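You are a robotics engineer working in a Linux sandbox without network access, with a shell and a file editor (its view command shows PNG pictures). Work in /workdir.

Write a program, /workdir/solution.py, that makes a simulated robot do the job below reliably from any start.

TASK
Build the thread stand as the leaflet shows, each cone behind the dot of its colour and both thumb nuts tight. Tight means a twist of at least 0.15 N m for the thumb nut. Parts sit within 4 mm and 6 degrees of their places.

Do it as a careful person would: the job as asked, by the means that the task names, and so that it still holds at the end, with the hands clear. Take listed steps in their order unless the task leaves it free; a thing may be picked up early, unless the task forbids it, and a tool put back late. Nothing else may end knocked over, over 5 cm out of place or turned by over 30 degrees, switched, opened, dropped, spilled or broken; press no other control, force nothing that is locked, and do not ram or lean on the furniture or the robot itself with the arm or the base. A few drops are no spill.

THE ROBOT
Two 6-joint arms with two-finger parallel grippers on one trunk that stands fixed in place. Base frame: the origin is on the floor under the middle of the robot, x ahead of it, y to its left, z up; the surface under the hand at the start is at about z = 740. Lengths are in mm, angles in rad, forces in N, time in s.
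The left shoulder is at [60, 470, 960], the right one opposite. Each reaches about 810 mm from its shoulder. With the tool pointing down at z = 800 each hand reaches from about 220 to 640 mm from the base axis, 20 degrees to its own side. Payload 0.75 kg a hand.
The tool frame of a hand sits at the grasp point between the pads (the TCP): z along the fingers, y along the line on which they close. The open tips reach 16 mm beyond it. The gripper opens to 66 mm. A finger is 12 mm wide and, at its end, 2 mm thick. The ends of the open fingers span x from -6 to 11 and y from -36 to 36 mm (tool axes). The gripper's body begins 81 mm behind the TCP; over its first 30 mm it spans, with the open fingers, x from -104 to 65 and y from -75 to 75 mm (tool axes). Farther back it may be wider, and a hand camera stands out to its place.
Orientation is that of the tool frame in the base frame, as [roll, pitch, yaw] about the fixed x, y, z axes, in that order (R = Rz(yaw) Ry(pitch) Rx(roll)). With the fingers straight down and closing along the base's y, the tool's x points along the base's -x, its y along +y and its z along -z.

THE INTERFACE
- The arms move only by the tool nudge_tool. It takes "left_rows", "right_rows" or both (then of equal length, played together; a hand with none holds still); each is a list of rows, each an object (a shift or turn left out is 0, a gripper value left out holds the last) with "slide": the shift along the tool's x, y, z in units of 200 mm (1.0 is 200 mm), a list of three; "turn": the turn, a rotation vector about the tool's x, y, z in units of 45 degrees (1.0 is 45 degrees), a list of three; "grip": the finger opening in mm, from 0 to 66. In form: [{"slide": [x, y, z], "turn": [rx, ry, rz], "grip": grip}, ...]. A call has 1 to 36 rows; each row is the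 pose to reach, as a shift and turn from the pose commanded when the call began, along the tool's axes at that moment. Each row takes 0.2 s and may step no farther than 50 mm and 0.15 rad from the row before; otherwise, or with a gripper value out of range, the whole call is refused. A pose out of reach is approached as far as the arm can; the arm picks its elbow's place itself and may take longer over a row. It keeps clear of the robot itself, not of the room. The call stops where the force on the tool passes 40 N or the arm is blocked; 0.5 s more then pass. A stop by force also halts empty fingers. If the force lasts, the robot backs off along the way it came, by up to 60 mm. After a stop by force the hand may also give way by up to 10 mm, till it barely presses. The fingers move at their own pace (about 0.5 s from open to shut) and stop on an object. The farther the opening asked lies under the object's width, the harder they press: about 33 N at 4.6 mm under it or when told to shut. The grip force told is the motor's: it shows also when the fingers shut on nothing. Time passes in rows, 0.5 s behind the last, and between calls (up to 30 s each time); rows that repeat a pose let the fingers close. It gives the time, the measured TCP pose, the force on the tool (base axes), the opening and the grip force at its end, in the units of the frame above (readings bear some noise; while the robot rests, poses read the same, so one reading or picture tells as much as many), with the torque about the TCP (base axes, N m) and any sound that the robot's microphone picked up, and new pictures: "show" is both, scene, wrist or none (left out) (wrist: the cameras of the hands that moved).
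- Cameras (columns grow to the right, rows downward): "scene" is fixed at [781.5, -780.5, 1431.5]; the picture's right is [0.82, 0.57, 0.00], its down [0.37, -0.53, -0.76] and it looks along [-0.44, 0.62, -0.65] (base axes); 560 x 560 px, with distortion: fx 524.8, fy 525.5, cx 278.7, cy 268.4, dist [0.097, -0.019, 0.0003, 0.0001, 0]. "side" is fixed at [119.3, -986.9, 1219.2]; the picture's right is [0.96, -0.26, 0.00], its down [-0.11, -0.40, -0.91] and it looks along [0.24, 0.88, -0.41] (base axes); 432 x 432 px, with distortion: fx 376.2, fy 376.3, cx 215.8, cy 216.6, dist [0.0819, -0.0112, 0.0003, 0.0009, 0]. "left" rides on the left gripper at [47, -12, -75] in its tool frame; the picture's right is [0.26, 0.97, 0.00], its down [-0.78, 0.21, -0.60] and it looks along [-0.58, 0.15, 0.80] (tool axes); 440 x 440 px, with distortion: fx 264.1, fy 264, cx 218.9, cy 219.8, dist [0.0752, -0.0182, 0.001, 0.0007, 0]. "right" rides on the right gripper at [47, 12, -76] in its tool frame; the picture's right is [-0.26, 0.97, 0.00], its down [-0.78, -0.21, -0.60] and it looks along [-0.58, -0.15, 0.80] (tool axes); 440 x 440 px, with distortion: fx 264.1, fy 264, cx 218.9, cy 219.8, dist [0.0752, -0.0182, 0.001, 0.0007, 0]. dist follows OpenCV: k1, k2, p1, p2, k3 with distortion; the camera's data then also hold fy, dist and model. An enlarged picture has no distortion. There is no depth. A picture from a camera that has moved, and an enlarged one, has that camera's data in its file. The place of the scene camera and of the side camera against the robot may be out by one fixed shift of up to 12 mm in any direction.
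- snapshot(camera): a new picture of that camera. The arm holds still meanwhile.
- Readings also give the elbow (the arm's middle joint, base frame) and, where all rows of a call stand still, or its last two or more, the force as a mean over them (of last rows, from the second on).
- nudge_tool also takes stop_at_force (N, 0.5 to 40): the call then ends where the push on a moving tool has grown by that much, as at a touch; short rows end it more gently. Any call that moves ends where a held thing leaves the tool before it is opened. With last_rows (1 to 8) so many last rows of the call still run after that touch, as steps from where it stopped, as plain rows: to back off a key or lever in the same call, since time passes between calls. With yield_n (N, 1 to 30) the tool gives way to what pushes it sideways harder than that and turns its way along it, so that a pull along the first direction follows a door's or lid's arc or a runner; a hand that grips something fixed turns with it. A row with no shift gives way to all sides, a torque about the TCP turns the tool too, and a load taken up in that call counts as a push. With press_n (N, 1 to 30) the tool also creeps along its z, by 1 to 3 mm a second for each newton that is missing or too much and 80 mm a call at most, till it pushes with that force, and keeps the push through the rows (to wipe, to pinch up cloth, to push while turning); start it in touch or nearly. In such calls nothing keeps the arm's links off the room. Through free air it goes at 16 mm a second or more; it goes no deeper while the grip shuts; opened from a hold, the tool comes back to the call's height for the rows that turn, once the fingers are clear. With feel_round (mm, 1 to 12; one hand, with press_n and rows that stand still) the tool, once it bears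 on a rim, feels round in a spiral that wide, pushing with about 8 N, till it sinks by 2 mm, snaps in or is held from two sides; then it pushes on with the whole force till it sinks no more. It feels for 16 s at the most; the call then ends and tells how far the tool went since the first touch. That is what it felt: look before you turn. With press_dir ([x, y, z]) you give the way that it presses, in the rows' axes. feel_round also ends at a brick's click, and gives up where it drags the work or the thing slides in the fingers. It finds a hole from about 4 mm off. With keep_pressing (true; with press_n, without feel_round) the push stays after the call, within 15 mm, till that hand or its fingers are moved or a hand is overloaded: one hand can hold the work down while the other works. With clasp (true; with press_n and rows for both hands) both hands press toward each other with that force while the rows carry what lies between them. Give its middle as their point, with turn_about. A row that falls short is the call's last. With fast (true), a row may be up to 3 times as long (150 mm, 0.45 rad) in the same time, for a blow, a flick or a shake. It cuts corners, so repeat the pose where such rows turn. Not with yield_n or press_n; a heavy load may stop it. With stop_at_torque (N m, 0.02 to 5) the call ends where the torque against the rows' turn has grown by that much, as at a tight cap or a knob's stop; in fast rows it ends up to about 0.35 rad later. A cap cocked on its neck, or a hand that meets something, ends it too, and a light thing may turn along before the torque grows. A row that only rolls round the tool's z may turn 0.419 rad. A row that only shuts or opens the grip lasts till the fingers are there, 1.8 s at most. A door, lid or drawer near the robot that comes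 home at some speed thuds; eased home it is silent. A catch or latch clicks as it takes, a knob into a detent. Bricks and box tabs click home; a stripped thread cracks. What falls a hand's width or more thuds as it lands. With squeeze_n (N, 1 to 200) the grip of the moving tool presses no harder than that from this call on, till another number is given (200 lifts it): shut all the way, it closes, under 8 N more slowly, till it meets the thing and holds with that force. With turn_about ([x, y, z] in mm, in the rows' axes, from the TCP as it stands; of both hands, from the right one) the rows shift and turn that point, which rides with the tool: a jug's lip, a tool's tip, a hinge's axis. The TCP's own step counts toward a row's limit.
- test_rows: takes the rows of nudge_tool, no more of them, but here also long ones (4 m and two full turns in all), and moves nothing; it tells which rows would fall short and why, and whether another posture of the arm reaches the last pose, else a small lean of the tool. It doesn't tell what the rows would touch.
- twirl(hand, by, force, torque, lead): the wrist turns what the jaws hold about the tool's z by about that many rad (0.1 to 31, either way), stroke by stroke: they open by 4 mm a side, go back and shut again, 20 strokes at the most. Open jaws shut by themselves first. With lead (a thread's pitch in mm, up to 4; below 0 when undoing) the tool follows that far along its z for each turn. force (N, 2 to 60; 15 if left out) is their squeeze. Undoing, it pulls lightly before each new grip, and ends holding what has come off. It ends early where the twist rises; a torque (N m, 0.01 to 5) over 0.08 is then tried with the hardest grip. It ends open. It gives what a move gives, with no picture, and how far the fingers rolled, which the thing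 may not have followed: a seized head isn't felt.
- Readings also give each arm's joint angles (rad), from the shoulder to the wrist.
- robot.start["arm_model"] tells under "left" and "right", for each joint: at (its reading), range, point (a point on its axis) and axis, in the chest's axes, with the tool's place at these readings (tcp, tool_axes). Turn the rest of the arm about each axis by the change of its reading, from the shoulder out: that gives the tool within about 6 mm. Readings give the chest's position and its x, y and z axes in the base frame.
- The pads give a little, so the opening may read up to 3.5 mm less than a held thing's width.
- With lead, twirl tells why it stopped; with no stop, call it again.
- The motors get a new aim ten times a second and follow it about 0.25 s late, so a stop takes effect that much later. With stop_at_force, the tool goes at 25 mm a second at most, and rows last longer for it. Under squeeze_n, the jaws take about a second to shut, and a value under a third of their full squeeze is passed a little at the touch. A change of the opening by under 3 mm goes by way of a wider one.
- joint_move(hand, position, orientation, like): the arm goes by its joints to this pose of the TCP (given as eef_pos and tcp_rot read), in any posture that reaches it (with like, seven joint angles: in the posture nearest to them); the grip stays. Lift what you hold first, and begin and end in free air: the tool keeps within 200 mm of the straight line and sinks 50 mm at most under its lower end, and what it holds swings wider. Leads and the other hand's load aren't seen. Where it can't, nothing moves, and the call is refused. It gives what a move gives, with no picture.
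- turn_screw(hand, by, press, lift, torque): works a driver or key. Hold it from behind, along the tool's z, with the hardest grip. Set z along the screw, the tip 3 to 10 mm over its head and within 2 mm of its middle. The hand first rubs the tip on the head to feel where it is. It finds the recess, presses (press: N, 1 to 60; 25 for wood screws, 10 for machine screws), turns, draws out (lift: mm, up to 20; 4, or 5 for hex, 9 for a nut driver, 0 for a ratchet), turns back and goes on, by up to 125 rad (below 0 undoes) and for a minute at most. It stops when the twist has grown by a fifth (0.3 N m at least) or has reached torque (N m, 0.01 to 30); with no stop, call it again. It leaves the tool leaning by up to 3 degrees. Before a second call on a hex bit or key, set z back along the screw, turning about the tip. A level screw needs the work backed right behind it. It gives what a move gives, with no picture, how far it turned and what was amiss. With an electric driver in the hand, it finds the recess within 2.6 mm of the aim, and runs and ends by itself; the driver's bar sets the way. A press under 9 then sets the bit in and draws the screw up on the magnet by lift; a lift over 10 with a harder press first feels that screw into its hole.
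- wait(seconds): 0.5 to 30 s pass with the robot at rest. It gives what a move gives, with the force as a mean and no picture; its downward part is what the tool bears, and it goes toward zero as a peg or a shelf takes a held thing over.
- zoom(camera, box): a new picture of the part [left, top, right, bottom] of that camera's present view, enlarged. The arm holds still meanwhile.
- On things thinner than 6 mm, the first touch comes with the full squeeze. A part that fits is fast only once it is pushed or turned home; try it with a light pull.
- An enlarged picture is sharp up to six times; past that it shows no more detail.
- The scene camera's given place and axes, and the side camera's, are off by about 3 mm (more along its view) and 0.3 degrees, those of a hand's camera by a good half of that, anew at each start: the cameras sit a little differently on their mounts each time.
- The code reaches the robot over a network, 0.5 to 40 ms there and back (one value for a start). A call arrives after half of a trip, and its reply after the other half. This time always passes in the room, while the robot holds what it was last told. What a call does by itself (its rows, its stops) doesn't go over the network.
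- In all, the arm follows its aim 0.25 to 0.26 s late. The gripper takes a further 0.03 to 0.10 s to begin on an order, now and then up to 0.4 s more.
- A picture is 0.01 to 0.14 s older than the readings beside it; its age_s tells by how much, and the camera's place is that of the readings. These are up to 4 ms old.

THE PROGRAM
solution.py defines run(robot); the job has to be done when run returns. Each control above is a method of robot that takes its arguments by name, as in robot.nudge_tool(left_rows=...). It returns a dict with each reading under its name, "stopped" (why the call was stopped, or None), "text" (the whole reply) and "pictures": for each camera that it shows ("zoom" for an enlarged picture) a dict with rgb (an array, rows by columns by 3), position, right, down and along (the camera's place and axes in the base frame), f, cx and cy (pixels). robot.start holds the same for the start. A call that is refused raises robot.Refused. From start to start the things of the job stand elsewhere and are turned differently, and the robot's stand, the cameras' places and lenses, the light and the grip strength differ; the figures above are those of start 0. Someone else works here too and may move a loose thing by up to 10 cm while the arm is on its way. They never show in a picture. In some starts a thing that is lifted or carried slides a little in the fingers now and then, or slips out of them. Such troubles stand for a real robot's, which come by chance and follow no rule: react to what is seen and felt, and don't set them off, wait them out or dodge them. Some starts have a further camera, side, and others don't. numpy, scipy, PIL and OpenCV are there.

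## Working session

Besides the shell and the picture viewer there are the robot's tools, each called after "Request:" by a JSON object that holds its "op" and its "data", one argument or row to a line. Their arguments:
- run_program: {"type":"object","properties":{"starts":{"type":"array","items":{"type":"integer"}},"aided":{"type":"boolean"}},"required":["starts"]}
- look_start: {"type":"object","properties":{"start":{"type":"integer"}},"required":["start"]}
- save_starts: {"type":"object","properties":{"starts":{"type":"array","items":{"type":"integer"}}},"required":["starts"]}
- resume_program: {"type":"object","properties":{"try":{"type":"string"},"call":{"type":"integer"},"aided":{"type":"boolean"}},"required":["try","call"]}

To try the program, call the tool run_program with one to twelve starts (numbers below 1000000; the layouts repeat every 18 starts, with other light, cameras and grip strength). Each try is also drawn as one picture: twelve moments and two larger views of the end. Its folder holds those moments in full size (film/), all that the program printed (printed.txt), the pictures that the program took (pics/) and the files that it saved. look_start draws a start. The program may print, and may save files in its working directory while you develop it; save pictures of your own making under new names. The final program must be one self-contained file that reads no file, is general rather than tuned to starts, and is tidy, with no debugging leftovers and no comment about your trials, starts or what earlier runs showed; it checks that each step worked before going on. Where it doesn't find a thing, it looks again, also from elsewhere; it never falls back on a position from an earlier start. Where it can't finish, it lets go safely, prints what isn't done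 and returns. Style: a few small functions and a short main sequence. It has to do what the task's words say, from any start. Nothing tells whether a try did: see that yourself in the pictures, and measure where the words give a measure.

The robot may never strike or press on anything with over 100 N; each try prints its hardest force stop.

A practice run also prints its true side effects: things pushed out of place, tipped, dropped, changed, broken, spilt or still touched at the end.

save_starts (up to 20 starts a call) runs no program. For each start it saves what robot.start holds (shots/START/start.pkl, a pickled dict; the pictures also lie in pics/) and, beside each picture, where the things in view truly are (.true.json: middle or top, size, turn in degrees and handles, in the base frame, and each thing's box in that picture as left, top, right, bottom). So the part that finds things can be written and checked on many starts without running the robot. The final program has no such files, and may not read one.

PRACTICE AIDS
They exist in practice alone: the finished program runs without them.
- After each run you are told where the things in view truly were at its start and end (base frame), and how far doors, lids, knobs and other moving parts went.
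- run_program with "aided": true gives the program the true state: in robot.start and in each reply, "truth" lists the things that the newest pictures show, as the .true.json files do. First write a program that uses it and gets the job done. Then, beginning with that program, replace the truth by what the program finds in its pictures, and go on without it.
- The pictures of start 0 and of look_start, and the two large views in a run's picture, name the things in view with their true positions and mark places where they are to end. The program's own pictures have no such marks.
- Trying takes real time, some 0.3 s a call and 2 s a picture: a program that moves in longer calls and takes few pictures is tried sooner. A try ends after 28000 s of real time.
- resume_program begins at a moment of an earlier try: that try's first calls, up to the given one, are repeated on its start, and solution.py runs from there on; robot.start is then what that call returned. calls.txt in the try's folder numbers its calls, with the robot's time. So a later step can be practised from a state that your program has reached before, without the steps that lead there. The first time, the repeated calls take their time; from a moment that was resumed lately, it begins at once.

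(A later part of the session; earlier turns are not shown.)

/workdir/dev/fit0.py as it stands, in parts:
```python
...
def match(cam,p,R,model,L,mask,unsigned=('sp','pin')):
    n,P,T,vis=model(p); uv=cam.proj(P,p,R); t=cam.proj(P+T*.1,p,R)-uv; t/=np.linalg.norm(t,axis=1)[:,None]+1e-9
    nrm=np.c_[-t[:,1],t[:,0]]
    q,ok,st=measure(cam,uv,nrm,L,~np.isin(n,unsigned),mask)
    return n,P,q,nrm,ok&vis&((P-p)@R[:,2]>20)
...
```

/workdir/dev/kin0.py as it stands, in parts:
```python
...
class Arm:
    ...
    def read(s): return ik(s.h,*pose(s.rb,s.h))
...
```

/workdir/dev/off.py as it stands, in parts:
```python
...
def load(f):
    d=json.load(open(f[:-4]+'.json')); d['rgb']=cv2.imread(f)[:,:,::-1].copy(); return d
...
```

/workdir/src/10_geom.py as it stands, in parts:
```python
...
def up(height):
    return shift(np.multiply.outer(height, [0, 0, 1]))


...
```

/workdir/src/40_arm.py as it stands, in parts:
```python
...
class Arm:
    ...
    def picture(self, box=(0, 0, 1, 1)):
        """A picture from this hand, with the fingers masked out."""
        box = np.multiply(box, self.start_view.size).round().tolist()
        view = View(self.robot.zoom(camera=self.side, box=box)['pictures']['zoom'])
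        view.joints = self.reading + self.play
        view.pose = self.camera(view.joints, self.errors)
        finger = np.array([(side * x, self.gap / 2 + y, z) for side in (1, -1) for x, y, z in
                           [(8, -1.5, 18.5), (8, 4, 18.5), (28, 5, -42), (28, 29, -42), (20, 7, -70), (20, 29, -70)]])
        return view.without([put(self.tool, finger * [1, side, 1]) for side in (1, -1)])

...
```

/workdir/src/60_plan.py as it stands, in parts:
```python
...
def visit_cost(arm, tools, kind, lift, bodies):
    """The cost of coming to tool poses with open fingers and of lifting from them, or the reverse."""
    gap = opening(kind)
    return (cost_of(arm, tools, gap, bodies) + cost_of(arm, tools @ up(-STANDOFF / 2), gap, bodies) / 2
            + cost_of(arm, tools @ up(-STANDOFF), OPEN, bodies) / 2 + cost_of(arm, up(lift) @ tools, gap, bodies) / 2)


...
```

```bash
cd /workdir && cat src/50_world.py src/60_plan.py
```

```text
# ------------------------------------------------------------------- bench

ERROR_SPREAD = np.r_[radians([2, 2, 2, 2.5, 2.5, 2.5]), 2, 2, 2, radians([0.25] * 3), radians([0.03, 0.05])]
SIGHT_SPREAD = np.r_[0.3, 0.3, 0.3, radians([0.07] * 3)]


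class Bench:
    """What is known of the robot's errors and of the things on the table."""

    def __init__(self, robot):
        self.robot = robot
        self.arms = [Arm(robot, side) for side in SIDES]
        self.place = np.zeros(3)        # x, y and heading of the base
        self.doubt = np.diag(np.r_[ERROR_SPREAD, ERROR_SPREAD, 100, 100, 1] ** 2)
        self.colours, self.parts, self.fixtures, self.trays = [], [], [], []

    @property
    def base(self):
        return shift([*self.place[:2], TABLE]) @ spin(2, self.place[2])

    def calibrate(self, arm, view, match, moved=0.0):
        """Kalman update of an arm's errors and the base's place from one sighting of the base."""
        seen = inv(view.pose) @ match.pose
        carry = np.kron(np.eye(2), seen[:3, :3])
        carry[:3, 3:] = np.cross(seen[:3, 3], seen[:3, :3], axis=0)
        noise = carry @ inv(match.information) @ carry.T + np.diag(SIGHT_SPREAD ** 2)
        own = np.r_[14 * self.arms.index(arm) + np.arange(14), 28:31]
        self.doubt += np.diag(np.r_[0.005 * ERROR_SPREAD, 0.005 * ERROR_SPREAD, moved, moved, moved / 150] ** 2)

        def miss(x):
            base = shift([*x[14:16], TABLE]) @ spin(2, x[16])
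            return untwist(inv(arm.camera(view.joints, x[:14])) @ base @ inv(seen))

        state = before = np.r_[self.arms[0].errors, self.arms[1].errors, self.place]
        slopes = np.zeros((6, len(state)))
        for _ in range(3):
            now = miss(state[own])
            slopes[:, own] = np.transpose([miss(state[own] + step) - now for step in 1e-5 * np.eye(17)]) / 1e-5
            gain = self.doubt @ slopes.T @ inv(slopes @ self.doubt @ slopes.T + noise)
            state = before - gain @ (now - slopes @ (state - before))
        self.doubt -= gain @ slopes @ self.doubt
        self.doubt = (self.doubt + self.doubt.T) / 2
        self.arms[0].errors, self.arms[1].errors, self.place = np.split(state, [14, 28])
        view.pose = arm.camera(view.joints, arm.errors)

    def bodies(self, ignored=None):
        """All that a hand must keep clear of."""
        bodies = [box(np.eye(4), 2000, 2000, 0, TABLE), box(np.eye(4), 182, 650, 0, 835),
                  box(self.base, 177, 55, 0, PLATE, 14), *self.fixtures]
        bodies += [box(self.base @ shift([x, y, 0]), min(r, 11), min(r, 11), low, high, 2.5)
                   for x, y, r, low, _, high in BASE_SOLIDS]
        skipped = [ignored] + [arm.load for arm in self.arms]
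        return bodies + [body for part in self.parts if part not in skipped for body in part.bodies]

    def floor(self, pose):
        """The height of what a loose part stands on."""
        for frame, half, height in [(self.base, (177, 55), PLATE)] + [(t, (115, 157), TRAY_FLOOR) for t in self.trays]:
            if (abs((inv(frame) @ pose)[:2, 3]) < half).all():
                return TABLE + height
        return TABLE

    def masked(self, view, wanted=None):
        """A view without the parts that may hide the wanted part, or the base."""
        near = [part for part in self.parts if wanted is None or part.top[2] > wanted.top[2] + 3]
        return view.without([corners(body, 2) for part in near for body in part.bodies])

    def sight_base(self, arm, moved=1.0):
        """Improves the calibration and the base's place, if this hand's camera sees enough of the base."""
        view = self.masked(arm.picture())
        match = fit(view, base_outline, self.base, [8, 8, 8, 2, 2, 2], [14, 9, 5, 3, 2])
        log('base', arm.side, match.share, match.count, untwist(inv(self.base) @ match.pose) * [1, 1, 1, 57, 57, 57])
        if match.share > 0.65 and match.count > 60:
            self.calibrate(arm, view, match, moved)
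            return True
        return False

    def note_fixtures(self, views):
        self.trays = [find_tray(views, side) for side in SIDES]
        rack, sheet = self.trays[0] @ shift([0, 118, 0]), find_leaflet(views)
        self.leaflet = box(sheet, 215, 153, -6, 4)
        prop = shift([*sheet[:2, 3], TABLE]) @ spin(2, heading(sheet)) @ shift([0, 60, 0])
        self.fixtures = [box(rack, 75, 18, 0, 36), box(find_wall(views) @ shift([-200, 0, 0]), 205, 900, 0, 900),
                         self.leaflet, box(prop, 190, 70, 0, 120)]
        self.fixtures += [box(self.trays[0] @ shift([x, 60, 0]), 2.3, 2.3, 0, 14, 2.3) for x in (-70, 0, 70)]
        for tray, side in itertools.product(self.trays, (1, -1)):
            self.fixtures += [box(tray @ shift([115.5 * side, 0, 0]), 2.5, 160, 0, TRAY_RIM),
                              box(tray @ shift([0, 157.5 * side, 0]), 118, 2.5, 0, TRAY_RIM)]
        self.parts += [Part(POST, rack @ shift([x, 0, TRAY_FLOOR])) for x in (50, -50)]
        self.parts.append(Part(BAR, find_bar(views).pose))

    def note_round_parts(self, views):
        """Replaces the loose turned parts by those that these views show."""
        self.parts = [part for part in self.parts if part.seated or not isinstance(part.kind, Round)]
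        sockets = [box(self.base @ shift([*at, 0]), 11, 11, PLATE, SOCKET_TOP) for at in SOCKETS]
        views = [view.without([corners(body, 2) for body in sockets + [self.leaflet]]) for view in views]
        for kind in (CONE, DISH, HOLDER, NUT, BOBBIN):
            found = [(match, view) for view in views
                     for match in find_round(self.masked(view), kind, (170, -700), (700, 1400))]
            for match, view in sorted(found, key=lambda pair: -pair[0].count * pair[0].share):
                pose = lowered(view, kind, match.pose, self.floor(match.pose))
                if distances(pose[None, :3, 3] + [0, 0, 4], [b for p in self.parts for b in p.bodies]).min() > 6:
                    self.parts.append(Part(kind, pose, cone_colour(view, pose) if kind is CONE else None))


def lowered(view, kind, pose, floor):
    """A sighted pose moved along the line of sight until it stands on a floor."""
    sight = put(pose, [0, 0, kind.height]) - view.pose[:3, 3]
    return shift(sight * (floor - pose[2, 3]) / sight[2]) @ pose


def cone_colour(view, pose):
    return colour_name(colour_at(view, put(pose, arc((0, 0, 97), 19, 0)[:, :3])))


def distances(points, bodies):
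    """From each point to each body; negative inside."""
    poses, halves, rounding = (np.array(column, np.float32) for column in zip(*bodies))
    frames = inv(poses)
    x, y, z = (abs(np.float32(points) @ frames[:, i, :3].T + frames[:, i, 3]) - halves[:, i] for i in range(3))

    def joined(a, b):
        return np.hypot(a.clip(0), b.clip(0)) + np.maximum(a, b).clip(None, 0)

    return joined(joined(x + rounding, y + rounding) - rounding, z)


# ---------------------------------------------------------------- planning

STANDOFF = 50.0


def clearances(arm, q, gap, bodies):
    """From each of the arm's spheres to each body near them, for any number of postures."""
    centres, radii = arm.spheres(q, gap)
    some = centres.reshape(-1, len(radii), 3)[:, ::7].reshape(-1, 3)
    near = distances(np.unique((some / 40).round() * 40, axis=0), bodies).min(0)
    return distances(centres, [body for body, far in zip(bodies, near) if far < max(near.min(), 0) + 150]) - radii[:, None]


def cost_of(arm, tools, gap, bodies):
    """How awkward each of a row of tool poses is; infinite where it is out of reach or blocked."""
    q = inverse(arm.side, tools)
    cost, ok = np.full(q.shape[:-1], np.inf), reachable(q)
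    if ok.any():
        room = clearances(arm, q[ok], gap, bodies).min(-2)
        strain = (0.25 - np.minimum(q[ok] - JOINT_LOW, JOINT_HIGH - q[ok])).clip(0) ** 2
        cost[ok] = np.where(room.min(-1) > 0, ((10 - room).clip(0) ** 2).sum(-1) / 10 + 30 * strain.sum(-1)
                            + 0.1 * abs(q[ok][:, 5]), np.inf)
    return cost


def visit_cost(arm, tools, kind, lift, bodies):
    """The cost of coming to tool poses with open fingers and of lifting from them, or the reverse."""
    gap = opening(kind)
    return (cost_of(arm, tools, gap, bodies) + cost_of(arm, tools @ up(-STANDOFF / 2), gap, bodies) / 2
            + cost_of(arm, tools @ up(-STANDOFF), OPEN, bodies) / 2 + cost_of(arm, up(lift) @ tools, gap, bodies) / 2)


def opening(kind):
    return kind.width + 11


def travel(bench, arm, goal, grip=None):
    """Moves an arm to a posture, rising as high as it must to keep clear of things."""
    bodies, gap, ends = bench.bodies(), max(arm.gap, grip or 0), forward(arm.side, [arm.q, goal])
    options = []
    for lifts in sorted(itertools.product((0, 50, 100, 150, 200, 300), repeat=2), key=sum):
        rise, fall = (inverse(arm.side, up(np.arange(50, lift + 1, 50)) @ end).clip(JOINT_LOW, JOINT_HIGH)
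                      for lift, end in zip(lifts, ends))
        path = [*rise, *fall[::-1], goal]
        steps = np.vstack([np.linspace(a, b, 3 + int(abs(b - a).max() / 0.05)) for a, b in zip([arm.q, *path], path)])
        room = clearances(arm, steps, gap, bodies)
        options.append((room[room < np.minimum(room[0], room[-1]) - 2].min(initial=99), path))
        if options[-1][0] > 30:
            break
    room, path = max(options, key=lambda option: option[0] - len(option[1]) / 10)
    if room < 4:
        raise Trouble('there is no free way for the %s arm' % arm.side)
    follow({arm: path}, grip, 0.6 if room < 20 else 1.2 if arm.load else 1.8)


def posture(arm, x, y, z, yaw, lean):
    """Joint angles for a pose of the left hand, or its mirror image for the right; in degrees."""
    side = SIDES[arm.side]
    return inverse(arm.side, shift([x, side * y, z]) @ pointing(radians(-side * yaw), radians(lean)))


def park(bench, arm):
    rest = posture(arm, 270, 450, 1060, 0, 0)
    if abs(arm.q - rest).max() > 0.1:
        travel(bench, arm, rest)


def call_up(bench, arm):
    """Clears the table for one arm."""
    for other in bench.arms:
        if other is not arm and not other.load:
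            park(bench, other)


@dataclass
class Seat:
    """Where a part belongs: its pose on the base, and how far above that it meets its pin or socket."""
    kind: object
    place: np.ndarray
    depth: float
    colour: str = None
    part: Part = None


def best_carry(bench, part, start, end, depth, grips):
    """The cheapest (cost, arm, grip in the part's frame) to take a part from one pose to another."""
    bodies, options = bench.bodies(part), []
    choices = part.kind.turns[:, None] @ grips
    for arm in bench.arms:
        cost = visit_cost(arm, start @ choices, part.kind, 45, bodies)
        if np.isfinite(cost).any():
            cost += visit_cost(arm, end @ choices, part.kind, depth + 20, bodies).min(0) + 0.4 * np.arange(len(grips))
        best = np.unravel_index(cost.argmin(), cost.shape)
        options.append((cost[best], arm, choices[best]))
    return min(options, key=lambda option: option[0])


def free_spots(bench, part):
    """Poses where a part could stand in between, those that both arms reach well first."""
    spots = shift([(x, y, 0) for x in range(220, 600, 12) for y in range(-264, 265, 24)])
    spots[:, 2, 3] = [bench.floor(spot) for spot in spots]
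    brim = shift(arc((0, 0, 0), min(part.kind.radius, 20), 0, 6)[:, :3])
    level = [all(bench.floor(point) == spot[2, 3] for point in spot @ brim) for spot in spots]
    bodies = bench.bodies(part)
    upright = [box(pose, *half[:2], -900, 900, corner) if slant(pose) < 0.1 else (pose, half, corner)
               for pose, half, corner in bodies]
    tall = np.array([corners(body)[:, 2].max() for body in bodies]) > spots[:, 2, 3:] + 2
    room = np.where(tall, distances(spots[:, :3, 3], upright), np.inf).min(1) - part.kind.radius
    cost = np.hypot(spots[:, 0, 3] - 60, abs(spots[:, 1, 3]) + 470) - 3 * room.clip(None, 30)
    chosen = []
    for i in np.argsort(cost):
        if level[i] and room[i] > 8 and all(apart(spots[i], other) > 40 for other in chosen):
            chosen.append(spots[i])
    return chosen[:10]
```

```bash
cd /workdir && cat src/70_skills.py src/80_main.py dev/build.sh dev/devhead.py dev/tail_a.py dev/lib.py dev/dry.py
```

```text
# ----------------------------------------------------------------- looking

FIRST_LOOKS = [(350, 130, 1050, 70, -5), (380, 160, 1050, 35, 0), (300, 120, 1060, 45, 0), (420, 200, 1050, 90, 5)]
SURVEY = [(300, 120, 1060, 20, -10), (290, 320, 1070, 10, -10), (290, 510, 1070, 10, -10),
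          (490, 480, 1040, 5, -3), (480, 260, 1040, 10, -3), (350, 130, 1050, 70, -5)]
TILES = [(0, 0, 0.56, 0.56), (0.44, 0, 1, 0.56), (0.22, 0.3, 0.78, 0.86)]
CALIBRATION = [(60, 260, -100, 0), (0, 260, -40, 5), (60, 260, 30, 0), (40, 260, 100, 0), (0, 190, 150, -20),
               (70, 180, 80, -5), (0, 180, 0, 10), (70, 180, -70, -10), (20, 190, -150, -20)]


def locate_base(bench, arm):
    """Finds the base anew and reads the colours of its dots."""
    call_up(bench, arm)
    for place in FIRST_LOOKS:
        travel(bench, arm, posture(arm, *place), OPEN)
        view = arm.picture()
        match = find_base(view)
        colours = dot_colours(view, match.pose)
        if match.share > 0.6 and match.count > 120 and (bench.colours or set(colours) == set(HUES)):
            if not bench.colours:
                bench.place, bench.colours = np.r_[match.pose[:2, 3], heading(match.pose)], colours
            return bench.calibrate(arm, view, match)
    raise Trouble('the base was not found')


def calibrate(bench, arm):
    """Looks at the base from all round."""
    locate_base(bench, arm)
    side = SIDES[arm.side]
    for along, height, yaw, lean in CALIBRATION:
        point = bench.base[:3, 3] + [0, side * along, PLATE]
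        bearing = np.arctan2(*(point - shoulder(arm.side))[1::-1])
        tool = shift(point) @ pointing(bearing - side * radians(yaw), radians(lean)) @ shift([20, 0, -height])
        travel(bench, arm, inverse(arm.side, tool).clip(JOINT_LOW, JOINT_HIGH))
        bench.sight_base(arm, moved=0)


def survey(bench, arm):
    """Wide and enlarged views of this arm's half of the table."""
    call_up(bench, arm)
    wide, close = [], []
    for place in SURVEY:
        travel(bench, arm, posture(arm, *place), OPEN)
        wide.append(arm.picture())
        close += [arm.picture(tile) for tile in TILES]
    return wide, close


def measure(bench, arm, part, spread, slack):
    """Fits a part in a close picture, starting from about where it is believed to be."""
    kind = part.kind
    middle = put(part.pose, [0, 0, kind.height - min(kind.height / 2, 15)])
    view = bench.masked(arm.look(middle, 2.6 * kind.radius + 2 * spread + 15), part)
    scale = view.scale(part.top)
    start = best_of(view, kind.outline, around(part.pose, spread, 15), max(1.0, spread * scale / 10))
    match = fit(view, kind.outline, start, slack, [10, 6, 4, 3])
    log('measure', kind.name, arm.side, match.share, match.count, match.pose[:3, 3] - part.pose[:3, 3], np.degrees(slant(match.pose)), view=view, shape=kind.outline, pose=match.pose)
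    return view, match


# ---------------------------------------------------------------- handling

def pick(bench, arm, part, grip):
    """Looks at a part from close by, takes it and lifts it."""
    kind = part.kind
    call_up(bench, arm)
    travel(bench, arm, inverse(arm.side, part.pose @ grip @ up(-STANDOFF)), OPEN)
    view, match = measure(bench, arm, part, 12, [3, 3, 2, 0.1, 0.1, 0.01])
    if match.share < 0.45:
        raise Trouble('the %s is not where it was' % kind.name)
    part.pose = lowered(view, kind, match.pose, (match.pose[2, 3] + part.pose[2, 3]) / 2)
    tool = part.pose @ grip
    steer({arm: tool @ up(-30)}, 2.5, opening(kind))
    steer({arm: tool}, 1.3)
    set_fingers([arm], 0)
    log('gap', arm.gap, arm.reply[arm.side + '_grip_force'], arm.tool[:3, 3] - tool[:3, 3])
    if abs(arm.gap - kind.width + 1) > 5:
        set_fingers([arm], opening(kind))
        raise Trouble('the fingers missed the %s' % kind.name)
    arm.load, arm.hold = part, inv(arm.tool) @ part.pose
    arm.hold[1, 3] = 0
    check_hold(bench, arm, 0.1)
    glide({arm: up(45) @ arm.tool})
    check_hold(bench, arm)


def check_hold(bench, arm, tilt=2.0):
    """Measures how the part lies in the fingers."""
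    part = arm.load
    part.pose = arm.tool @ arm.hold
    _, match = measure(bench, arm, part, 3, [2, 2, 1, tilt, tilt, 0.01])
    if match.share < 0.4:
        raise Trouble('the %s is not in the fingers as it should be' % part.kind.name)
    part.pose, arm.hold = match.pose, inv(arm.tool) @ match.pose
    log('hold', arm.hold[:3, 3], np.degrees(arm.hold[:2, 2]), arm.gap)


def best_turn(bench, arm, pose, depth):
    """Of the turns of the held part that are alike, the one that suits the arm best at a pose."""
    part, arm.load = arm.load, None
    cost = visit_cost(arm, pose @ part.kind.turns @ inv(arm.hold), part.kind, depth + 15, bench.bodies(part))
    arm.load = part
    if np.isinf(cost.min()):
        raise Trouble('the %s cannot be put there as it is held' % part.kind.name)
    return part.kind.turns[cost.argmin()]


def let_go(arm):
    part, arm.load = arm.load, None
    part.pose = arm.tool @ arm.hold
    set_fingers([arm], opening(part.kind))
    glide({arm: arm.tool @ up(-STANDOFF)})


def set_down(bench, arm, spot):
    spot = spot @ best_turn(bench, arm, spot, 30)
    travel(bench, arm, inverse(arm.side, up(40) @ spot @ inv(arm.hold)))
    check_hold(bench, arm)
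    steer({arm: up(6) @ spot @ inv(arm.hold)}, 3)
    glide({arm: up(-2) @ spot @ inv(arm.hold)}, free=False)
    part = arm.load
    let_go(arm)
    part.pose = shift([*part.pose[:2, 3], spot[2, 3]])


def engage(arm, mouth):
    """Lowers the held part through a pose at which it meets its pin, feeling around if it rests there."""
    foot = arm.hold[:3, 3]
    steer({arm: up(9) @ mouth @ inv(arm.hold)}, 2, point=foot)
    steer({arm: up(3) @ mouth @ inv(arm.hold)}, 1, point=foot)
    for k in range(20):
        offset = 0.8 * np.sqrt(k) * np.array([np.cos(2.4 * k), np.sin(2.4 * k), 0])
        glide({arm: shift(offset) @ up(-8) @ mouth @ inv(arm.hold)}, pace=0.1, free=False)
        miss = (arm.tool @ arm.hold)[:3, 3] - mouth[:3, 3]
        log('engage', k, offset, miss, arm.reply[arm.side + '_wrist_force'])
        if miss[2] < -4.5:
            return
        if k % 2:
            glide({arm: up(2) @ mouth @ inv(arm.hold)}, free=False)
    raise Trouble('the %s does not go on' % arm.load.kind.name)


def fit_on(bench, arm, seat):
    """Puts the held part onto its seat."""
    part = arm.load
    place = seat.place @ best_turn(bench, arm, bench.base @ seat.place, seat.depth)
    travel(bench, arm, inverse(arm.side, up(seat.depth + 30) @ bench.base @ place @ inv(arm.hold)))
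    check_hold(bench, arm)
    bench.sight_base(arm)
    engage(arm, up(seat.depth) @ bench.base @ place)
    for height in np.linspace(seat.depth, -3, 2 + int(seat.depth / 30))[1:]:
        glide({arm: up(height) @ bench.base @ place @ inv(arm.hold)}, pace=0.3, free=False)
        log('down', height, (arm.tool @ arm.hold)[:3, 3] - (bench.base @ place)[:3, 3], arm.reply[arm.side + '_wrist_force'])
    let_go(arm)
    part.pose, part.seated, seat.part = bench.base @ place, True, part
    measure(bench, arm, part, 3, [2, 2, 5, 0.1, 0.1, 0.01])
    bench.sight_base(arm)


def fill(bench, seat):
    """Brings the handiest loose part to a seat, by way of a spot in between if no arm can do it in one go."""
    goal = bench.base @ seat.place
    loose = [part for part in bench.parts if part.kind is seat.kind and part.colour == seat.colour and not part.seated]
    if not loose:
        raise Trouble('no %s was found' % seat.kind.name)
    part = min(loose, key=lambda part: apart(part.pose, goal))
    cost, arm, grip = best_carry(bench, part, part.pose, goal, seat.depth, part.kind.grips[:8])
    if np.isinf(cost):
        for spot in free_spots(bench, part):
            cost, arm, grip = best_carry(bench, part, part.pose, spot, 30, part.kind.grips)
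            if cost < np.inf and best_carry(bench, part, spot, goal, seat.depth, part.kind.grips[:8])[0] < np.inf:
                log('relay', spot[:3, 3], cost, arm.side, np.degrees(np.arcsin(-grip[2, 0])))
                pick(bench, arm, part, grip)
                return set_down(bench, arm, spot)
        raise Trouble('the %s is out of reach' % seat.kind.name)
    log('direct', cost, arm.side, np.degrees(np.arcsin(-grip[2, 0])))
    pick(bench, arm, part, grip)
    fit_on(bench, arm, seat)


# -------------------------------------------------------------------- main

def get_ready(bench):
    """Calibrates both arms and finds everything on the table."""
    bench.fixtures = [box(shift([600, side * 500, 0]), 170, 360, 0, 990) for side in (1, -1)]
    wide, close = [], []
    for arm in bench.arms[::-1]:
        calibrate(bench, arm)
        for views, new in zip((wide, close), survey(bench, arm)):
            views += [(arm, view) for view in new]
    for arm, view in wide + close:
        view.pose = arm.camera(view.joints, arm.errors)
    bench.note_fixtures([view for _, view in wide])
    bench.note_round_parts([view for _, view in close])


def list_seats(bench):
    seats = [Seat(BOBBIN, shift([*PIN, PLATE]), PIN_TOP - PLATE)]
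    spindles = sorted(zip(SPINDLES, bench.colours), key=lambda pair: put(bench.base, [*pair[0], 0])[1])
    seats += [Seat(DISH, shift([*at, PLATE]), SPINDLE_TOP - PLATE) for at, _ in spindles[::-1]]
    seats += [Seat(HOLDER, shift([*at, PLATE + 18]), SPINDLE_TOP - PLATE - 18) for at, _ in spindles]
    seats += [Seat(CONE, shift([*at, PLATE + 3]), SPINDLE_TOP - PLATE - 3, colour) for at, colour in spindles]
    return seats


#!/bin/bash
cd /workdir; cat src/*.py > solution.py; if [ -n "$1" ]; then cat dev/devhead.py dev/tail_$1.py >> solution.py; fi; python3 -c "import ast;ast.parse(open('solution.py').read())"


# ================= DEV =================
import pickle, time, sys, traceback
LOG=[]
class Rec:
    def __init__(s,robot): s.r=robot; s.Refused=robot.Refused; s.start=robot.start; s.n=0; s.t=0; s.truth=robot.start.get('truth'); LOG.append(('start',{},s.strip(robot.start),0))
    def strip(s,r):
        d=dict(r); d['pictures']={k:{a:b for a,b in v.items() if a!='rgb'} for k,v in r.get('pictures',{}).items()}; return d
    def __getattr__(s,name):
        def f(**kw):
            t=time.time(); r=getattr(s.r,name)(**kw); s.n+=1; s.t=r.get('t',s.t)
            if r.get('truth'): s.truth=r['truth']
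            LOG.append((name,kw,s.strip(r),time.time()-t)); return r
        return f
    def save(s): pickle.dump(LOG,open('log.pkl','wb'))
np.set_printoptions(precision=2,suppress=True,linewidth=170)
OUT=[None,None,0]
def log(*a,view=None,shape=None,pose=None):
    if OUT[0] is None: OUT[0]=open('out.txt','w')
    f=lambda x:'%.2f'%x if isinstance(x,(float,np.floating)) else ' '.join(map(f,x)) if isinstance(x,list) else str(np.round(x,1)) if isinstance(x,np.ndarray) else str(x)
    s=' '.join(f(x) for x in a); rb=OUT[1]
    if view is not None:
        im=view.image.copy(); im[view.covered>0]=im[view.covered>0]*.8+[25,0,0]; im=im.clip(0,255).astype(np.uint8)
        if shape is not None:
            for p in projected(view,shape,pose)[1]: cv2.circle(im,tuple(((p)*16).astype(int)),10,(255,0,255),-1,cv2.LINE_AA,4)
        cv2.imwrite('m%04d.jpg'%rb.n,im[:,:,::-1])
    OUT[0].write('%d %.0fs %s\n'%(rb.n,rb.t,' '.join(s.split()))); OUT[0].flush()
def run(robot):
    rb=OUT[1]=Rec(robot); t0=time.time()
    try:
        B=Bench(rb); get_ready(B)
        log([p.kind.name+str(p.colour or '') for p in B.parts])
        for seat in list_seats(B):
            log('=== seat',seat.kind.name,seat.place[:3,3])
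            while not seat.part: fill(B,seat)
    except Exception as e: log(traceback.format_exc().replace('~','').replace('^','')[-500:]); print(repr(e))
    finally: rb.save(); print(round(time.time()-t0))
import os,sys,glob,json,pickle,time
os.environ['OPENBLAS_NUM_THREADS']='1'
for f in sorted(glob.glob('/workdir/src/*.py')): exec(compile(open(f).read(),f,'exec'))
sys.path.insert(0,'/workdir/tmp')
from mont import mont
np.set_printoptions(precision=2,suppress=True,linewidth=170)
def loadpic(f):
    d=json.load(open(f[:-4]+'.json')); d['rgb']=cv2.imread(f)[:,:,::-1].copy(); return d
def truth(s):
    T={}
    for f in glob.glob(f'/workdir/shots/{s%18}/pics/*.true.json'):
        for t in json.load(open(f))['things']: T[(t['name'],*t['centre'])]=t
    return list(T.values())
class Fake:
    def __init__(s,n=0): s.start=pickle.load(open(f'/workdir/shots/{n}/start.pkl','rb'))
    def zoom(s,camera,box): return {'pictures':{'zoom':s.start['pictures'][camera]}}
def overlay(view,items,k=2,mask=True):
    im=view.image.copy()
    if mask: im[view.covered>0]=im[view.covered>0]*.7+[40,0,0]
    im=cv2.resize(im.clip(0,255).astype(np.uint8),None,fx=k,fy=k,interpolation=cv2.INTER_CUBIC)
    for shape,pose,col in items:
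        e,p,n=projected(view,shape,pose)
        for a in p: cv2.circle(im,tuple(((a+.5)*k).astype(int)),1,col,-1)
    return im
def views(run):
    V,place,err=pickle.load(open(f'/workdir/runs/{run}/views.pkl','rb')); out=[]
    for s,t,d in V:
        v=object.__new__(View); v.__dict__.update(d); v.image=v.image.astype(np.float32); v.side=s; v.tag=t; out.append(v)
    return out,place,err
def log(*a,**k): pass
exec(open('/workdir/dev/lib.py').read())
KINDS={k.name:k for k in (BOBBIN,NUT,DISH,HOLDER,CONE,POST,BAR)}
def drybench(n):
    B=Bench(Fake(n)); B.colours=['blue','red','green','yellow']
    B.place,B.trays,B.fixtures,B.leaflet,P=pickle.load(open(f'/workdir/tmp/bench{n}.pkl','rb')); B.parts=[Part(KINDS[k],p,c) for k,p,c in P]; return B
TIME=[0]; LOGS=[]
def follow(paths,grip=None,pace=2.0,free=True):
    TIME[0]+=.7+.2*((np.max([a.lengths(p) for a,p in paths.items()],0)/pace).astype(int)+1).sum()
    if pace==.6: LOGS.append('tight')
    for a,p in paths.items():
        if not reachable(p[-1]) and pace<.6: LOGS.append('UNREACH%s'%np.degrees(p[-1]).round())
        a.reading=np.array(p[-1]); a.gap=a.gap if grip is None else grip
LAST=[None]
def set_fingers(arms,grip):
    for a in arms: a.gap=grip or LAST[0].kind.width
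def measure(bench,arm,part,*a,**k):
    LAST[0]=part; v=arm.start_view; v.pose=arm.tool@arm.mount; return v,Match(part.pose,1,100)
Bench.sight_base=lambda *a,**k:True
def log(*a,**k):
    if a[0] in('relay','direct','plan'): LOGS.append(' '.join(str(np.round(x)) if not isinstance(x,str) else x[0] for x in a).replace('.0',''))
```

View /workdir/start0/pics/000_scene.png

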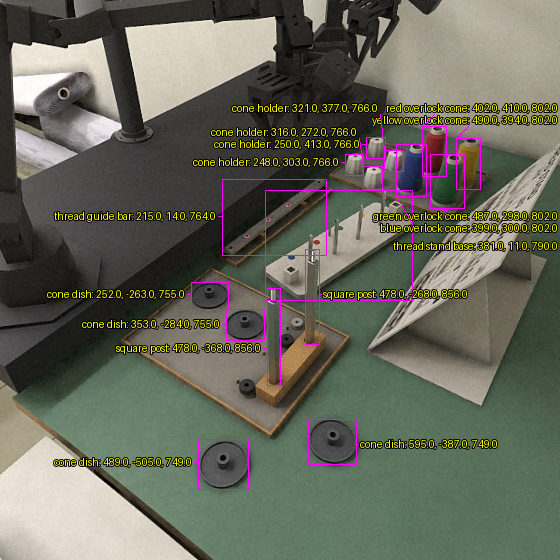

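```bash
cd /workdir && cat runs/015_start0/out.txt | tail -22; ls runs/015_start0 | head -30; cat tmp/mont.py; cat tmp/t11.py tmp/t12.py; ls runs/011_start0 runs
```

```text
58 41s base right 0.96 260 [ 0.5 0.2 -0. -0.2 -0. 0. ]
60 43s base right 0.98 272 [-0.1 0.3 0.4 0.1 -0.1 -0.1]
62 45s base right 0.99 289 [-0.6 -0.3 -0.3 0.1 0.1 -0.1]
64 46s base right 0.95 220 [ 0.4 0.2 -0.2 -0. -0.2 -0. ]
66 48s base right 0.98 234 [-0.1 0.5 0.4 0.3 0.1 0.1]
68 50s base right 0.93 180 [1.1 0.4 0.1 0. 0.1 0. ]
70 52s base right 0.99 192 [-0.5 -0.4 0.6 0.1 0.1 0.1]
72 55s base right 0.98 215 [ 0.4 0.6 0.4 0.3 -0. -0.1]
102 65s post post guide bar conered coneyellow coneblue conegreen dish dish dish dish holder holder holder holder thumb nut thumb nut bobbin
102 65s === seat bobbin [ 0. -37. 16.]
102 65s direct 10.71 right 10.00
104 76s measure bobbin right 1.00 68 [-0.3 -1.2 3.1] 0.02
105 77s steer [-1.5 -6. -1.9]
106 78s steer [-0.6 -2.1 0.2]
107 79s steer [-0.6 -1.4 -2.2]
108 80s steer [ 0.3 -0.9 -0. ]
109 81s gap 19.10 33.30 [-0.8 0.6 -0.5]
110 81s measure bobbin right 0.98 47 [-1.4 -0.7 1.5] 0.02
110 81s hold [ 2.1 0.1 15.8] [-9.8 0. ] 19.10
112 82s measure bobbin right 0.85 40 [-1.1 -0.5 1.3] 1.36
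112 82s hold [ 3.1 0.2 14.3] [-10.5 0.6] 19.10
112 82s line 1233, in run while not seat.part: fill(B,seat) File "solution.py", line 1170, in fill fit_on(bench, arm, seat) File "solution.py", line 1138, in fit_on place = seat.place @ best_turn(bench, arm, bench.base @ seat.place, seat.depth) File "solution.py", line 1096, in best_turn raise Trouble('the %s cannot be put there as it is held' % part.kind.name) <run_path>.Trouble: the bobbin cannot be put there as it is held
calls.txt
film
film.png
log.pkl
m0104.jpg
m0110.jpg
m0112.jpg
out.txt
pics
printed.txt
solution.py
import sys
from PIL import Image, ImageDraw
def mont(files,out,cols=3,size=None,labels=None):
    ims=[Image.open(f).convert('RGB') if isinstance(f,str) else Image.fromarray(f) for f in files]
    if size: ims=[i.resize((size,int(size*i.size[1]/i.size[0])),Image.LANCZOS) for i in ims]
    w=max(i.size[0] for i in ims);h=max(i.size[1] for i in ims)
    rows=(len(ims)+cols-1)//cols
    M=Image.new('RGB',(w*cols,h*rows))
    for k,i in enumerate(ims):
        M.paste(i,((k%cols)*w,(k//cols)*h))
        t=labels[k] if labels else (files[k].split('/')[-1] if isinstance(files[k],str) else str(k))
        ImageDraw.Draw(M).text(((k%cols)*w+3,(k//cols)*h+3),str(t),fill=(255,255,0))
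    M.save(out)
if __name__=='__main__':
    mont(sys.argv[4:],sys.argv[1],int(sys.argv[2]),int(sys.argv[3]) or None)
exec(open('dev/lib.py').read())
for n in (0,1,3,5,7,9,13,16):
    V,pl,err=views(f'012_start{n}'); B=Bench(Fake(n)); B.place=pl; B.colours=['blue','red','green','yellow']; t=time.time()
    for v in V: v.pose=up(2)@v.pose
    B.note_fixtures([v for v in V if v.tag in('survey','first')]); B.note_round_parts([v for v in V if v.tag=='tile'])
    s=f"{n} wall {put(B.fixtures[1][0],[200,0,0])[1]:.0f} "+''.join((p.colour or p.kind.name)[0] for p in B.parts)+' %.0fs '%(time.time()-t); t=time.time()
    pickle.dump((B.place,B.trays,B.fixtures,B.leaflet,[(p.kind.name,p.pose,p.colour) for p in B.parts]),open(f'tmp/bench{n}.pkl','wb'))
    for seat in list_seats(B):
        goal=B.base@seat.place; part=min([p for p in B.parts if p.kind is seat.kind and p.colour==seat.colour and not p.seated],key=lambda p:apart(p.pose,goal))
        d=lambda r:'%s%.0f(%.0f)'%(r[1].side[0],np.degrees(np.arcsin(-r[2][2,0])),r[0])
        r=best_carry(B,part,part.pose,goal,seat.depth,part.kind.grips[:8])
        if r[0]<np.inf: s+=' '+d(r)
        else:
            for spot in free_spots(B,part):
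                a=best_carry(B,part,part.pose,spot,30,part.kind.grips); b=best_carry(B,part,spot,goal,seat.depth,part.kind.grips[:8])
                if a[0]+b[0]<np.inf: s+=f' {d(a)}>{spot[0,3]:.0f},{spot[1,3]:.0f}>{d(b)}'; break
            else: s+=' FAIL'
        part.pose=goal; part.seated=True
    print(s,'%.0fs'%(time.time()-t))
exec(open('dev/dry.py').read())
for n in (0,1,3,5,7,9,13):
    B=drybench(n); t=time.time(); TIME[0]=0; LOGS.clear()
    try:
        for seat in list_seats(B):
            while not seat.part: fill(B,seat)
    except Trouble as e: print(seat.kind.name,e)
    print(n,round(TIME[0]),round(time.time()-t),[l for l in LOGS if l[0] in 'tU'])
runs:
002_start2
003_start0
004_start0
004_start4
004_start9
005_start2
006_start2
007_start3
008_start3
009_start8
010_start0
010_start8
011_start0
012_start0
012_start1
012_start13
012_start16
012_start3
012_start5
012_start7
012_start9
013_start0
014_start0
015_start0

runs/011_start0:
calls.txt
film
film.png
log.pkl
out.txt
pics
printed.txt
solution.py
views.pkl
```

```bash
cd /workdir && ls runs/015_start0/pics | tail -6; python3 tmp/mont.py tmp/a.png 3 440 runs/015_start0/m0104.jpg runs/015_start0/m0112.jpg $(ls runs/015_start0/pics/*.png | tail -1)
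```

```text
115_zoom.json
115_zoom.png
122_zoom.json
122_zoom.png
124_zoom.json
124_zoom.png
```

View /workdir/tmp/a.png

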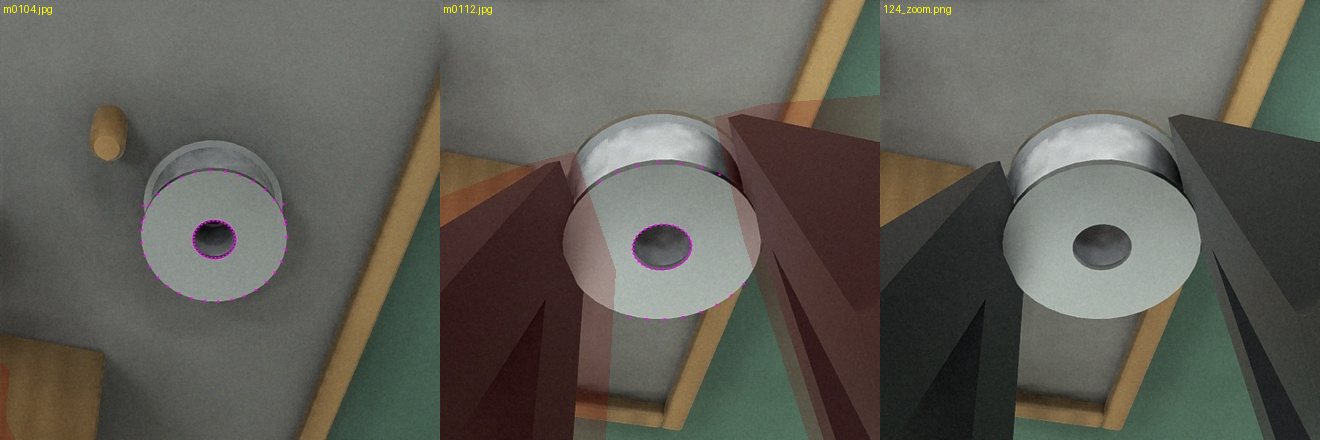

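```bash
cd /workdir && python3 - <<'E'
import re
def sub(f,a,b):
    s=open(f).read(); assert s.count(a)==1,(f,a,s.count(a)); open(f,'w').write(s.replace(a,b))
sub('src/40_arm.py',"""        finger = np.array([(side * x, self.gap / 2 + y, z) for side""","""        pad = self.gap / 2 + (1.2 if self.load else 0)
        finger = np.array([(side * x, pad + y, z) for side""")
sub('src/70_skills.py',"visit_cost(arm, pose @ part.kind.turns","visit_cost(arm, up(4) @ pose @ part.kind.turns")
sub('dev/devhead.py',"""        cv2.imwrite('m%04d.jpg'%rb.n,im[:,:,::-1])
""","""        cv2.imwrite('m%04d.jpg'%rb.n,im[:,:,::-1])
        d=dict(view.__dict__); d['image']=cv2.imencode('.png',d['image'].astype(np.uint8))[1]; d['covered']=cv2.imencode('.png',d['covered'])[1]
        pickle.dump((s,d,pose,extra),open('v%04d.pkl'%rb.n,'wb'))
""")
sub('dev/devhead.py',"pose=None):","pose=None,extra=None):")
sub('src/70_skills.py',"view=view, shape=kind.outline, pose=match.pose)","view=view, shape=kind.outline, pose=match.pose, extra=(part.pose, arm.tool, bench.base, arm.load is part))")
E
cat > tmp/sub.py <<'E'
def sub(f,a,b):
    f='/workdir/'+f; s=open(f).read(); assert s.count(a)==1,(f,a[:60],s.count(a)); open(f,'w').write(s.replace(a,b))
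E
cat >> dev/lib.py <<'E'
def loadv(f):
    s,d,pose,extra=pickle.load(open(f,'rb')); v=object.__new__(View); v.__dict__.update(d)
    v.image=cv2.imdecode(v.image,-1).astype(np.float32); v.covered=cv2.imdecode(v.covered,-1); v.s=s; v.found=pose; v.extra=extra; v.file=f; return v
E
dev/build.sh a; df -h /workdir | tail -1
```

```text
/dev/vda        252G  2.3G   79G   3% /
```

Request:
{"op": "run_program", "data": {
  "starts": [0,1,3]
}}

```text
start 0: the program ran to its end; ended at 298 s after 316 calls; force stops 0; side effects: cone holder is still touched; picture: runs/016_start0/film.png
truly, at the start (base frame, mm): thread stand base middle [381.0, 11.0, 790.0], turned -102.0 degrees; cone dish middle [489.0, -505.0, 749.0], turned 79.0 degrees; cone holder middle [248.0, 303.0, 766.0], turned -91.0 degrees; yellow overlock cone middle [490.0, 394.0, 802.0], turned -112.0 degrees; cone dish middle [252.0, -263.0, 755.0], turned -90.0 degrees; cone holder middle [250.0, 413.0, 766.0], turned -91.0 degrees; green overlock cone middle [487.0, 298.0, 802.0], turned -91.0 degrees; cone dish middle [353.0, -284.0, 755.0], turned 41.0 degrees; cone holder middle [316.0, 272.0, 766.0], turned 66.0 degrees; red overlock cone middle [402.0, 410.0, 802.0], turned -91.0 degrees; cone dish middle [595.0, -387.0, 749.0], turned -104.0 degrees; cone holder middle [321.0, 377.0, 766.0], turned 168.0 degrees; blue overlock cone middle [399.0, 300.0, 802.0], turned -91.0 degrees; thread guide bar middle [215.0, 14.0, 764.0], turned -92.0 degrees; square post middle [478.0, -268.0, 856.0], turned -90.0 degrees; square post middle [478.0, -368.0, 856.0], turned -90.0 degrees
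truly, at the end (base frame, mm): thread stand base middle [381.0, 11.0, 790.0], turned -102.0 degrees; cone dish middle [369.0, -99.0, 765.0], turned 127.0 degrees; cone holder middle [247.0, 302.0, 766.0], turned -91.0 degrees; yellow overlock cone middle [490.0, 394.0, 802.0], turned -112.0 degrees; cone dish middle [400.0, 45.0, 765.0], turned 139.0 degrees; cone holder middle [250.0, 413.0, 766.0], turned -91.0 degrees; green overlock cone middle [487.0, 298.0, 802.0], turned -91.0 degrees; cone dish middle [414.0, 116.0, 765.0], turned 125.0 degrees; cone holder middle [370.0, -99.0, 794.0], turned -34.0 degrees; red overlock cone middle [402.0, 410.0, 802.0], turned -91.0 degrees; cone dish middle [385.0, -27.0, 765.0], turned -69.0 degrees; cone holder middle [321.0, 377.0, 766.0], turned 168.0 degrees; blue overlock cone middle [399.0, 300.0, 802.0], turned -91.0 degrees; thread guide bar middle [214.0, 16.0, 764.0], turned -92.0 degrees; square post middle [478.0, -268.0, 856.0], turned -90.0 degrees; square post middle [478.0, -368.0, 856.0], turned -90.0 degrees
Trouble('the holder is not in the fingers as it should be')
526

start 1: the program ran to its end; ended at 383 s after 378 calls; force stops 0; side effects: cone holder is still touched; picture: runs/016_start1/film.png
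truly, at the start (base frame, mm): thread stand base middle [450.0, 66.0, 790.0], turned -103.0 degrees; cone dish middle [394.0, -446.0, 749.0], turned -61.0 degrees; cone holder middle [308.0, 316.0, 766.0], turned -101.0 degrees; yellow overlock cone middle [532.0, 462.0, 802.0], turned -19.0 degrees; cone dish middle [302.0, -213.0, 755.0], turned -90.0 degrees; cone holder middle [317.0, 424.0, 766.0], turned 102.0 degrees; green overlock cone middle [528.0, 333.0, 802.0], turned -90.0 degrees; cone dish middle [399.0, -323.0, 755.0], turned -90.0 degrees; cone holder middle [647.0, 412.0, 760.0], turned 136.0 degrees; red overlock cone middle [440.0, 443.0, 802.0], turned -90.0 degrees; cone dish middle [737.0, -328.0, 749.0], turned -102.0 degrees; cone holder middle [642.0, 333.0, 760.0], turned -110.0 degrees; blue overlock cone middle [440.0, 333.0, 802.0], turned -90.0 degrees; thread guide bar middle [257.0, 64.0, 764.0], turned -93.0 degrees; square post middle [528.0, -218.0, 856.0], turned -90.0 degrees; square post middle [528.0, -318.0, 856.0], turned -90.0 degrees
truly, at the end (base frame, mm): thread stand base middle [450.0, 66.0, 790.0], turned -103.0 degrees; cone dish middle [438.0, -44.0, 765.0], turned -18.0 degrees; cone holder middle [437.0, -43.0, 794.0], turned 64.0 degrees; yellow overlock cone middle [532.0, 462.0, 802.0], turned -19.0 degrees; cone dish middle [486.0, 170.0, 765.0], turned -49.0 degrees; cone holder middle [317.0, 423.0, 767.0], turned 102.0 degrees; green overlock cone middle [528.0, 333.0, 802.0], turned -90.0 degrees; cone dish middle [469.0, 98.0, 765.0], turned -39.0 degrees; cone holder middle [647.0, 412.0, 760.0], turned 136.0 degrees; red overlock cone middle [440.0, 443.0, 802.0], turned -90.0 degrees; cone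 dish middle [454.0, 28.0, 765.0], turned -129.0 degrees; cone holder middle [454.0, 27.0, 794.0], turned -168.0 degrees; blue overlock cone middle [440.0, 333.0, 802.0], turned -90.0 degrees; thread guide bar middle [257.0, 64.0, 764.0], turned -93.0 degrees; square post middle [528.0, -218.0, 856.0], turned -90.0 degrees; square post middle [528.0, -318.0, 856.0], turned -90.0 degrees
Trouble('the holder is not in the fingers as it should be')
662

start 3: the program ran to its end; ended at 309 s after 319 calls; force stops 0; side effects: cone holder is still touched; picture: runs/016_start3/film.png
truly, at the start (base frame, mm): thread stand base middle [445.0, 44.0, 790.0], turned -91.0 degrees; cone dish middle [302.0, -323.0, 755.0], turned -90.0 degrees; cone holder middle [298.0, 344.0, 766.0], turned -88.0 degrees; yellow overlock cone middle [533.0, 452.0, 802.0], turned -91.0 degrees; cone dish middle [302.0, -213.0, 755.0], turned -90.0 degrees; cone holder middle [294.0, 453.0, 766.0], turned -88.0 degrees; green overlock cone middle [538.0, 353.0, 802.0], turned -88.0 degrees; cone dish middle [399.0, -323.0, 755.0], turned -90.0 degrees; cone holder middle [372.0, 313.0, 766.0], turned 110.0 degrees; red overlock cone middle [445.0, 460.0, 802.0], turned -88.0 degrees; cone dish middle [388.0, -220.0, 755.0], turned 5.0 degrees; cone holder middle [362.0, 437.0, 766.0], turned 140.0 degrees; blue overlock cone middle [450.0, 350.0, 802.0], turned -88.0 degrees; thread guide bar middle [261.0, 72.0, 764.0], turned -96.0 degrees; square post middle [528.0, -218.0, 856.0], turned -90.0 degrees; square post middle [528.0, -318.0, 856.0], turned -90.0 degrees
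truly, at the end (base frame, mm): thread stand base middle [445.0, 44.0, 790.0], turned -91.0 degrees; cone dish middle [455.0, -65.0, 765.0], turned 50.0 degrees; cone holder middle [455.0, 7.0, 794.0], turned 111.0 degrees; yellow overlock cone middle [533.0, 452.0, 802.0], turned -91.0 degrees; cone dish middle [456.0, 80.0, 765.0], turned 56.0 degrees; cone holder middle [294.0, 453.0, 766.0], turned -88.0 degrees; green overlock cone middle [538.0, 353.0, 802.0], turned -88.0 degrees; cone dish middle [455.0, 7.0, 765.0], turned 99.0 degrees; cone holder middle [455.0, -65.0, 794.0], turned -65.0 degrees; red overlock cone middle [445.0, 460.0, 802.0], turned -88.0 degrees; cone dish middle [457.0, 154.0, 765.0], turned 30.0 degrees; cone holder middle [363.0, 438.0, 766.0], turned 140.0 degrees; blue overlock cone middle [450.0, 350.0, 802.0], turned -88.0 degrees; thread guide bar middle [261.0, 72.0, 764.0], turned -96.0 degrees; square post middle [528.0, -218.0, 856.0], turned -90.0 degrees; square post middle [528.0, -318.0, 856.0], turned -90.0 degrees
Trouble('the holder is not in the fingers as it should be')
540
```

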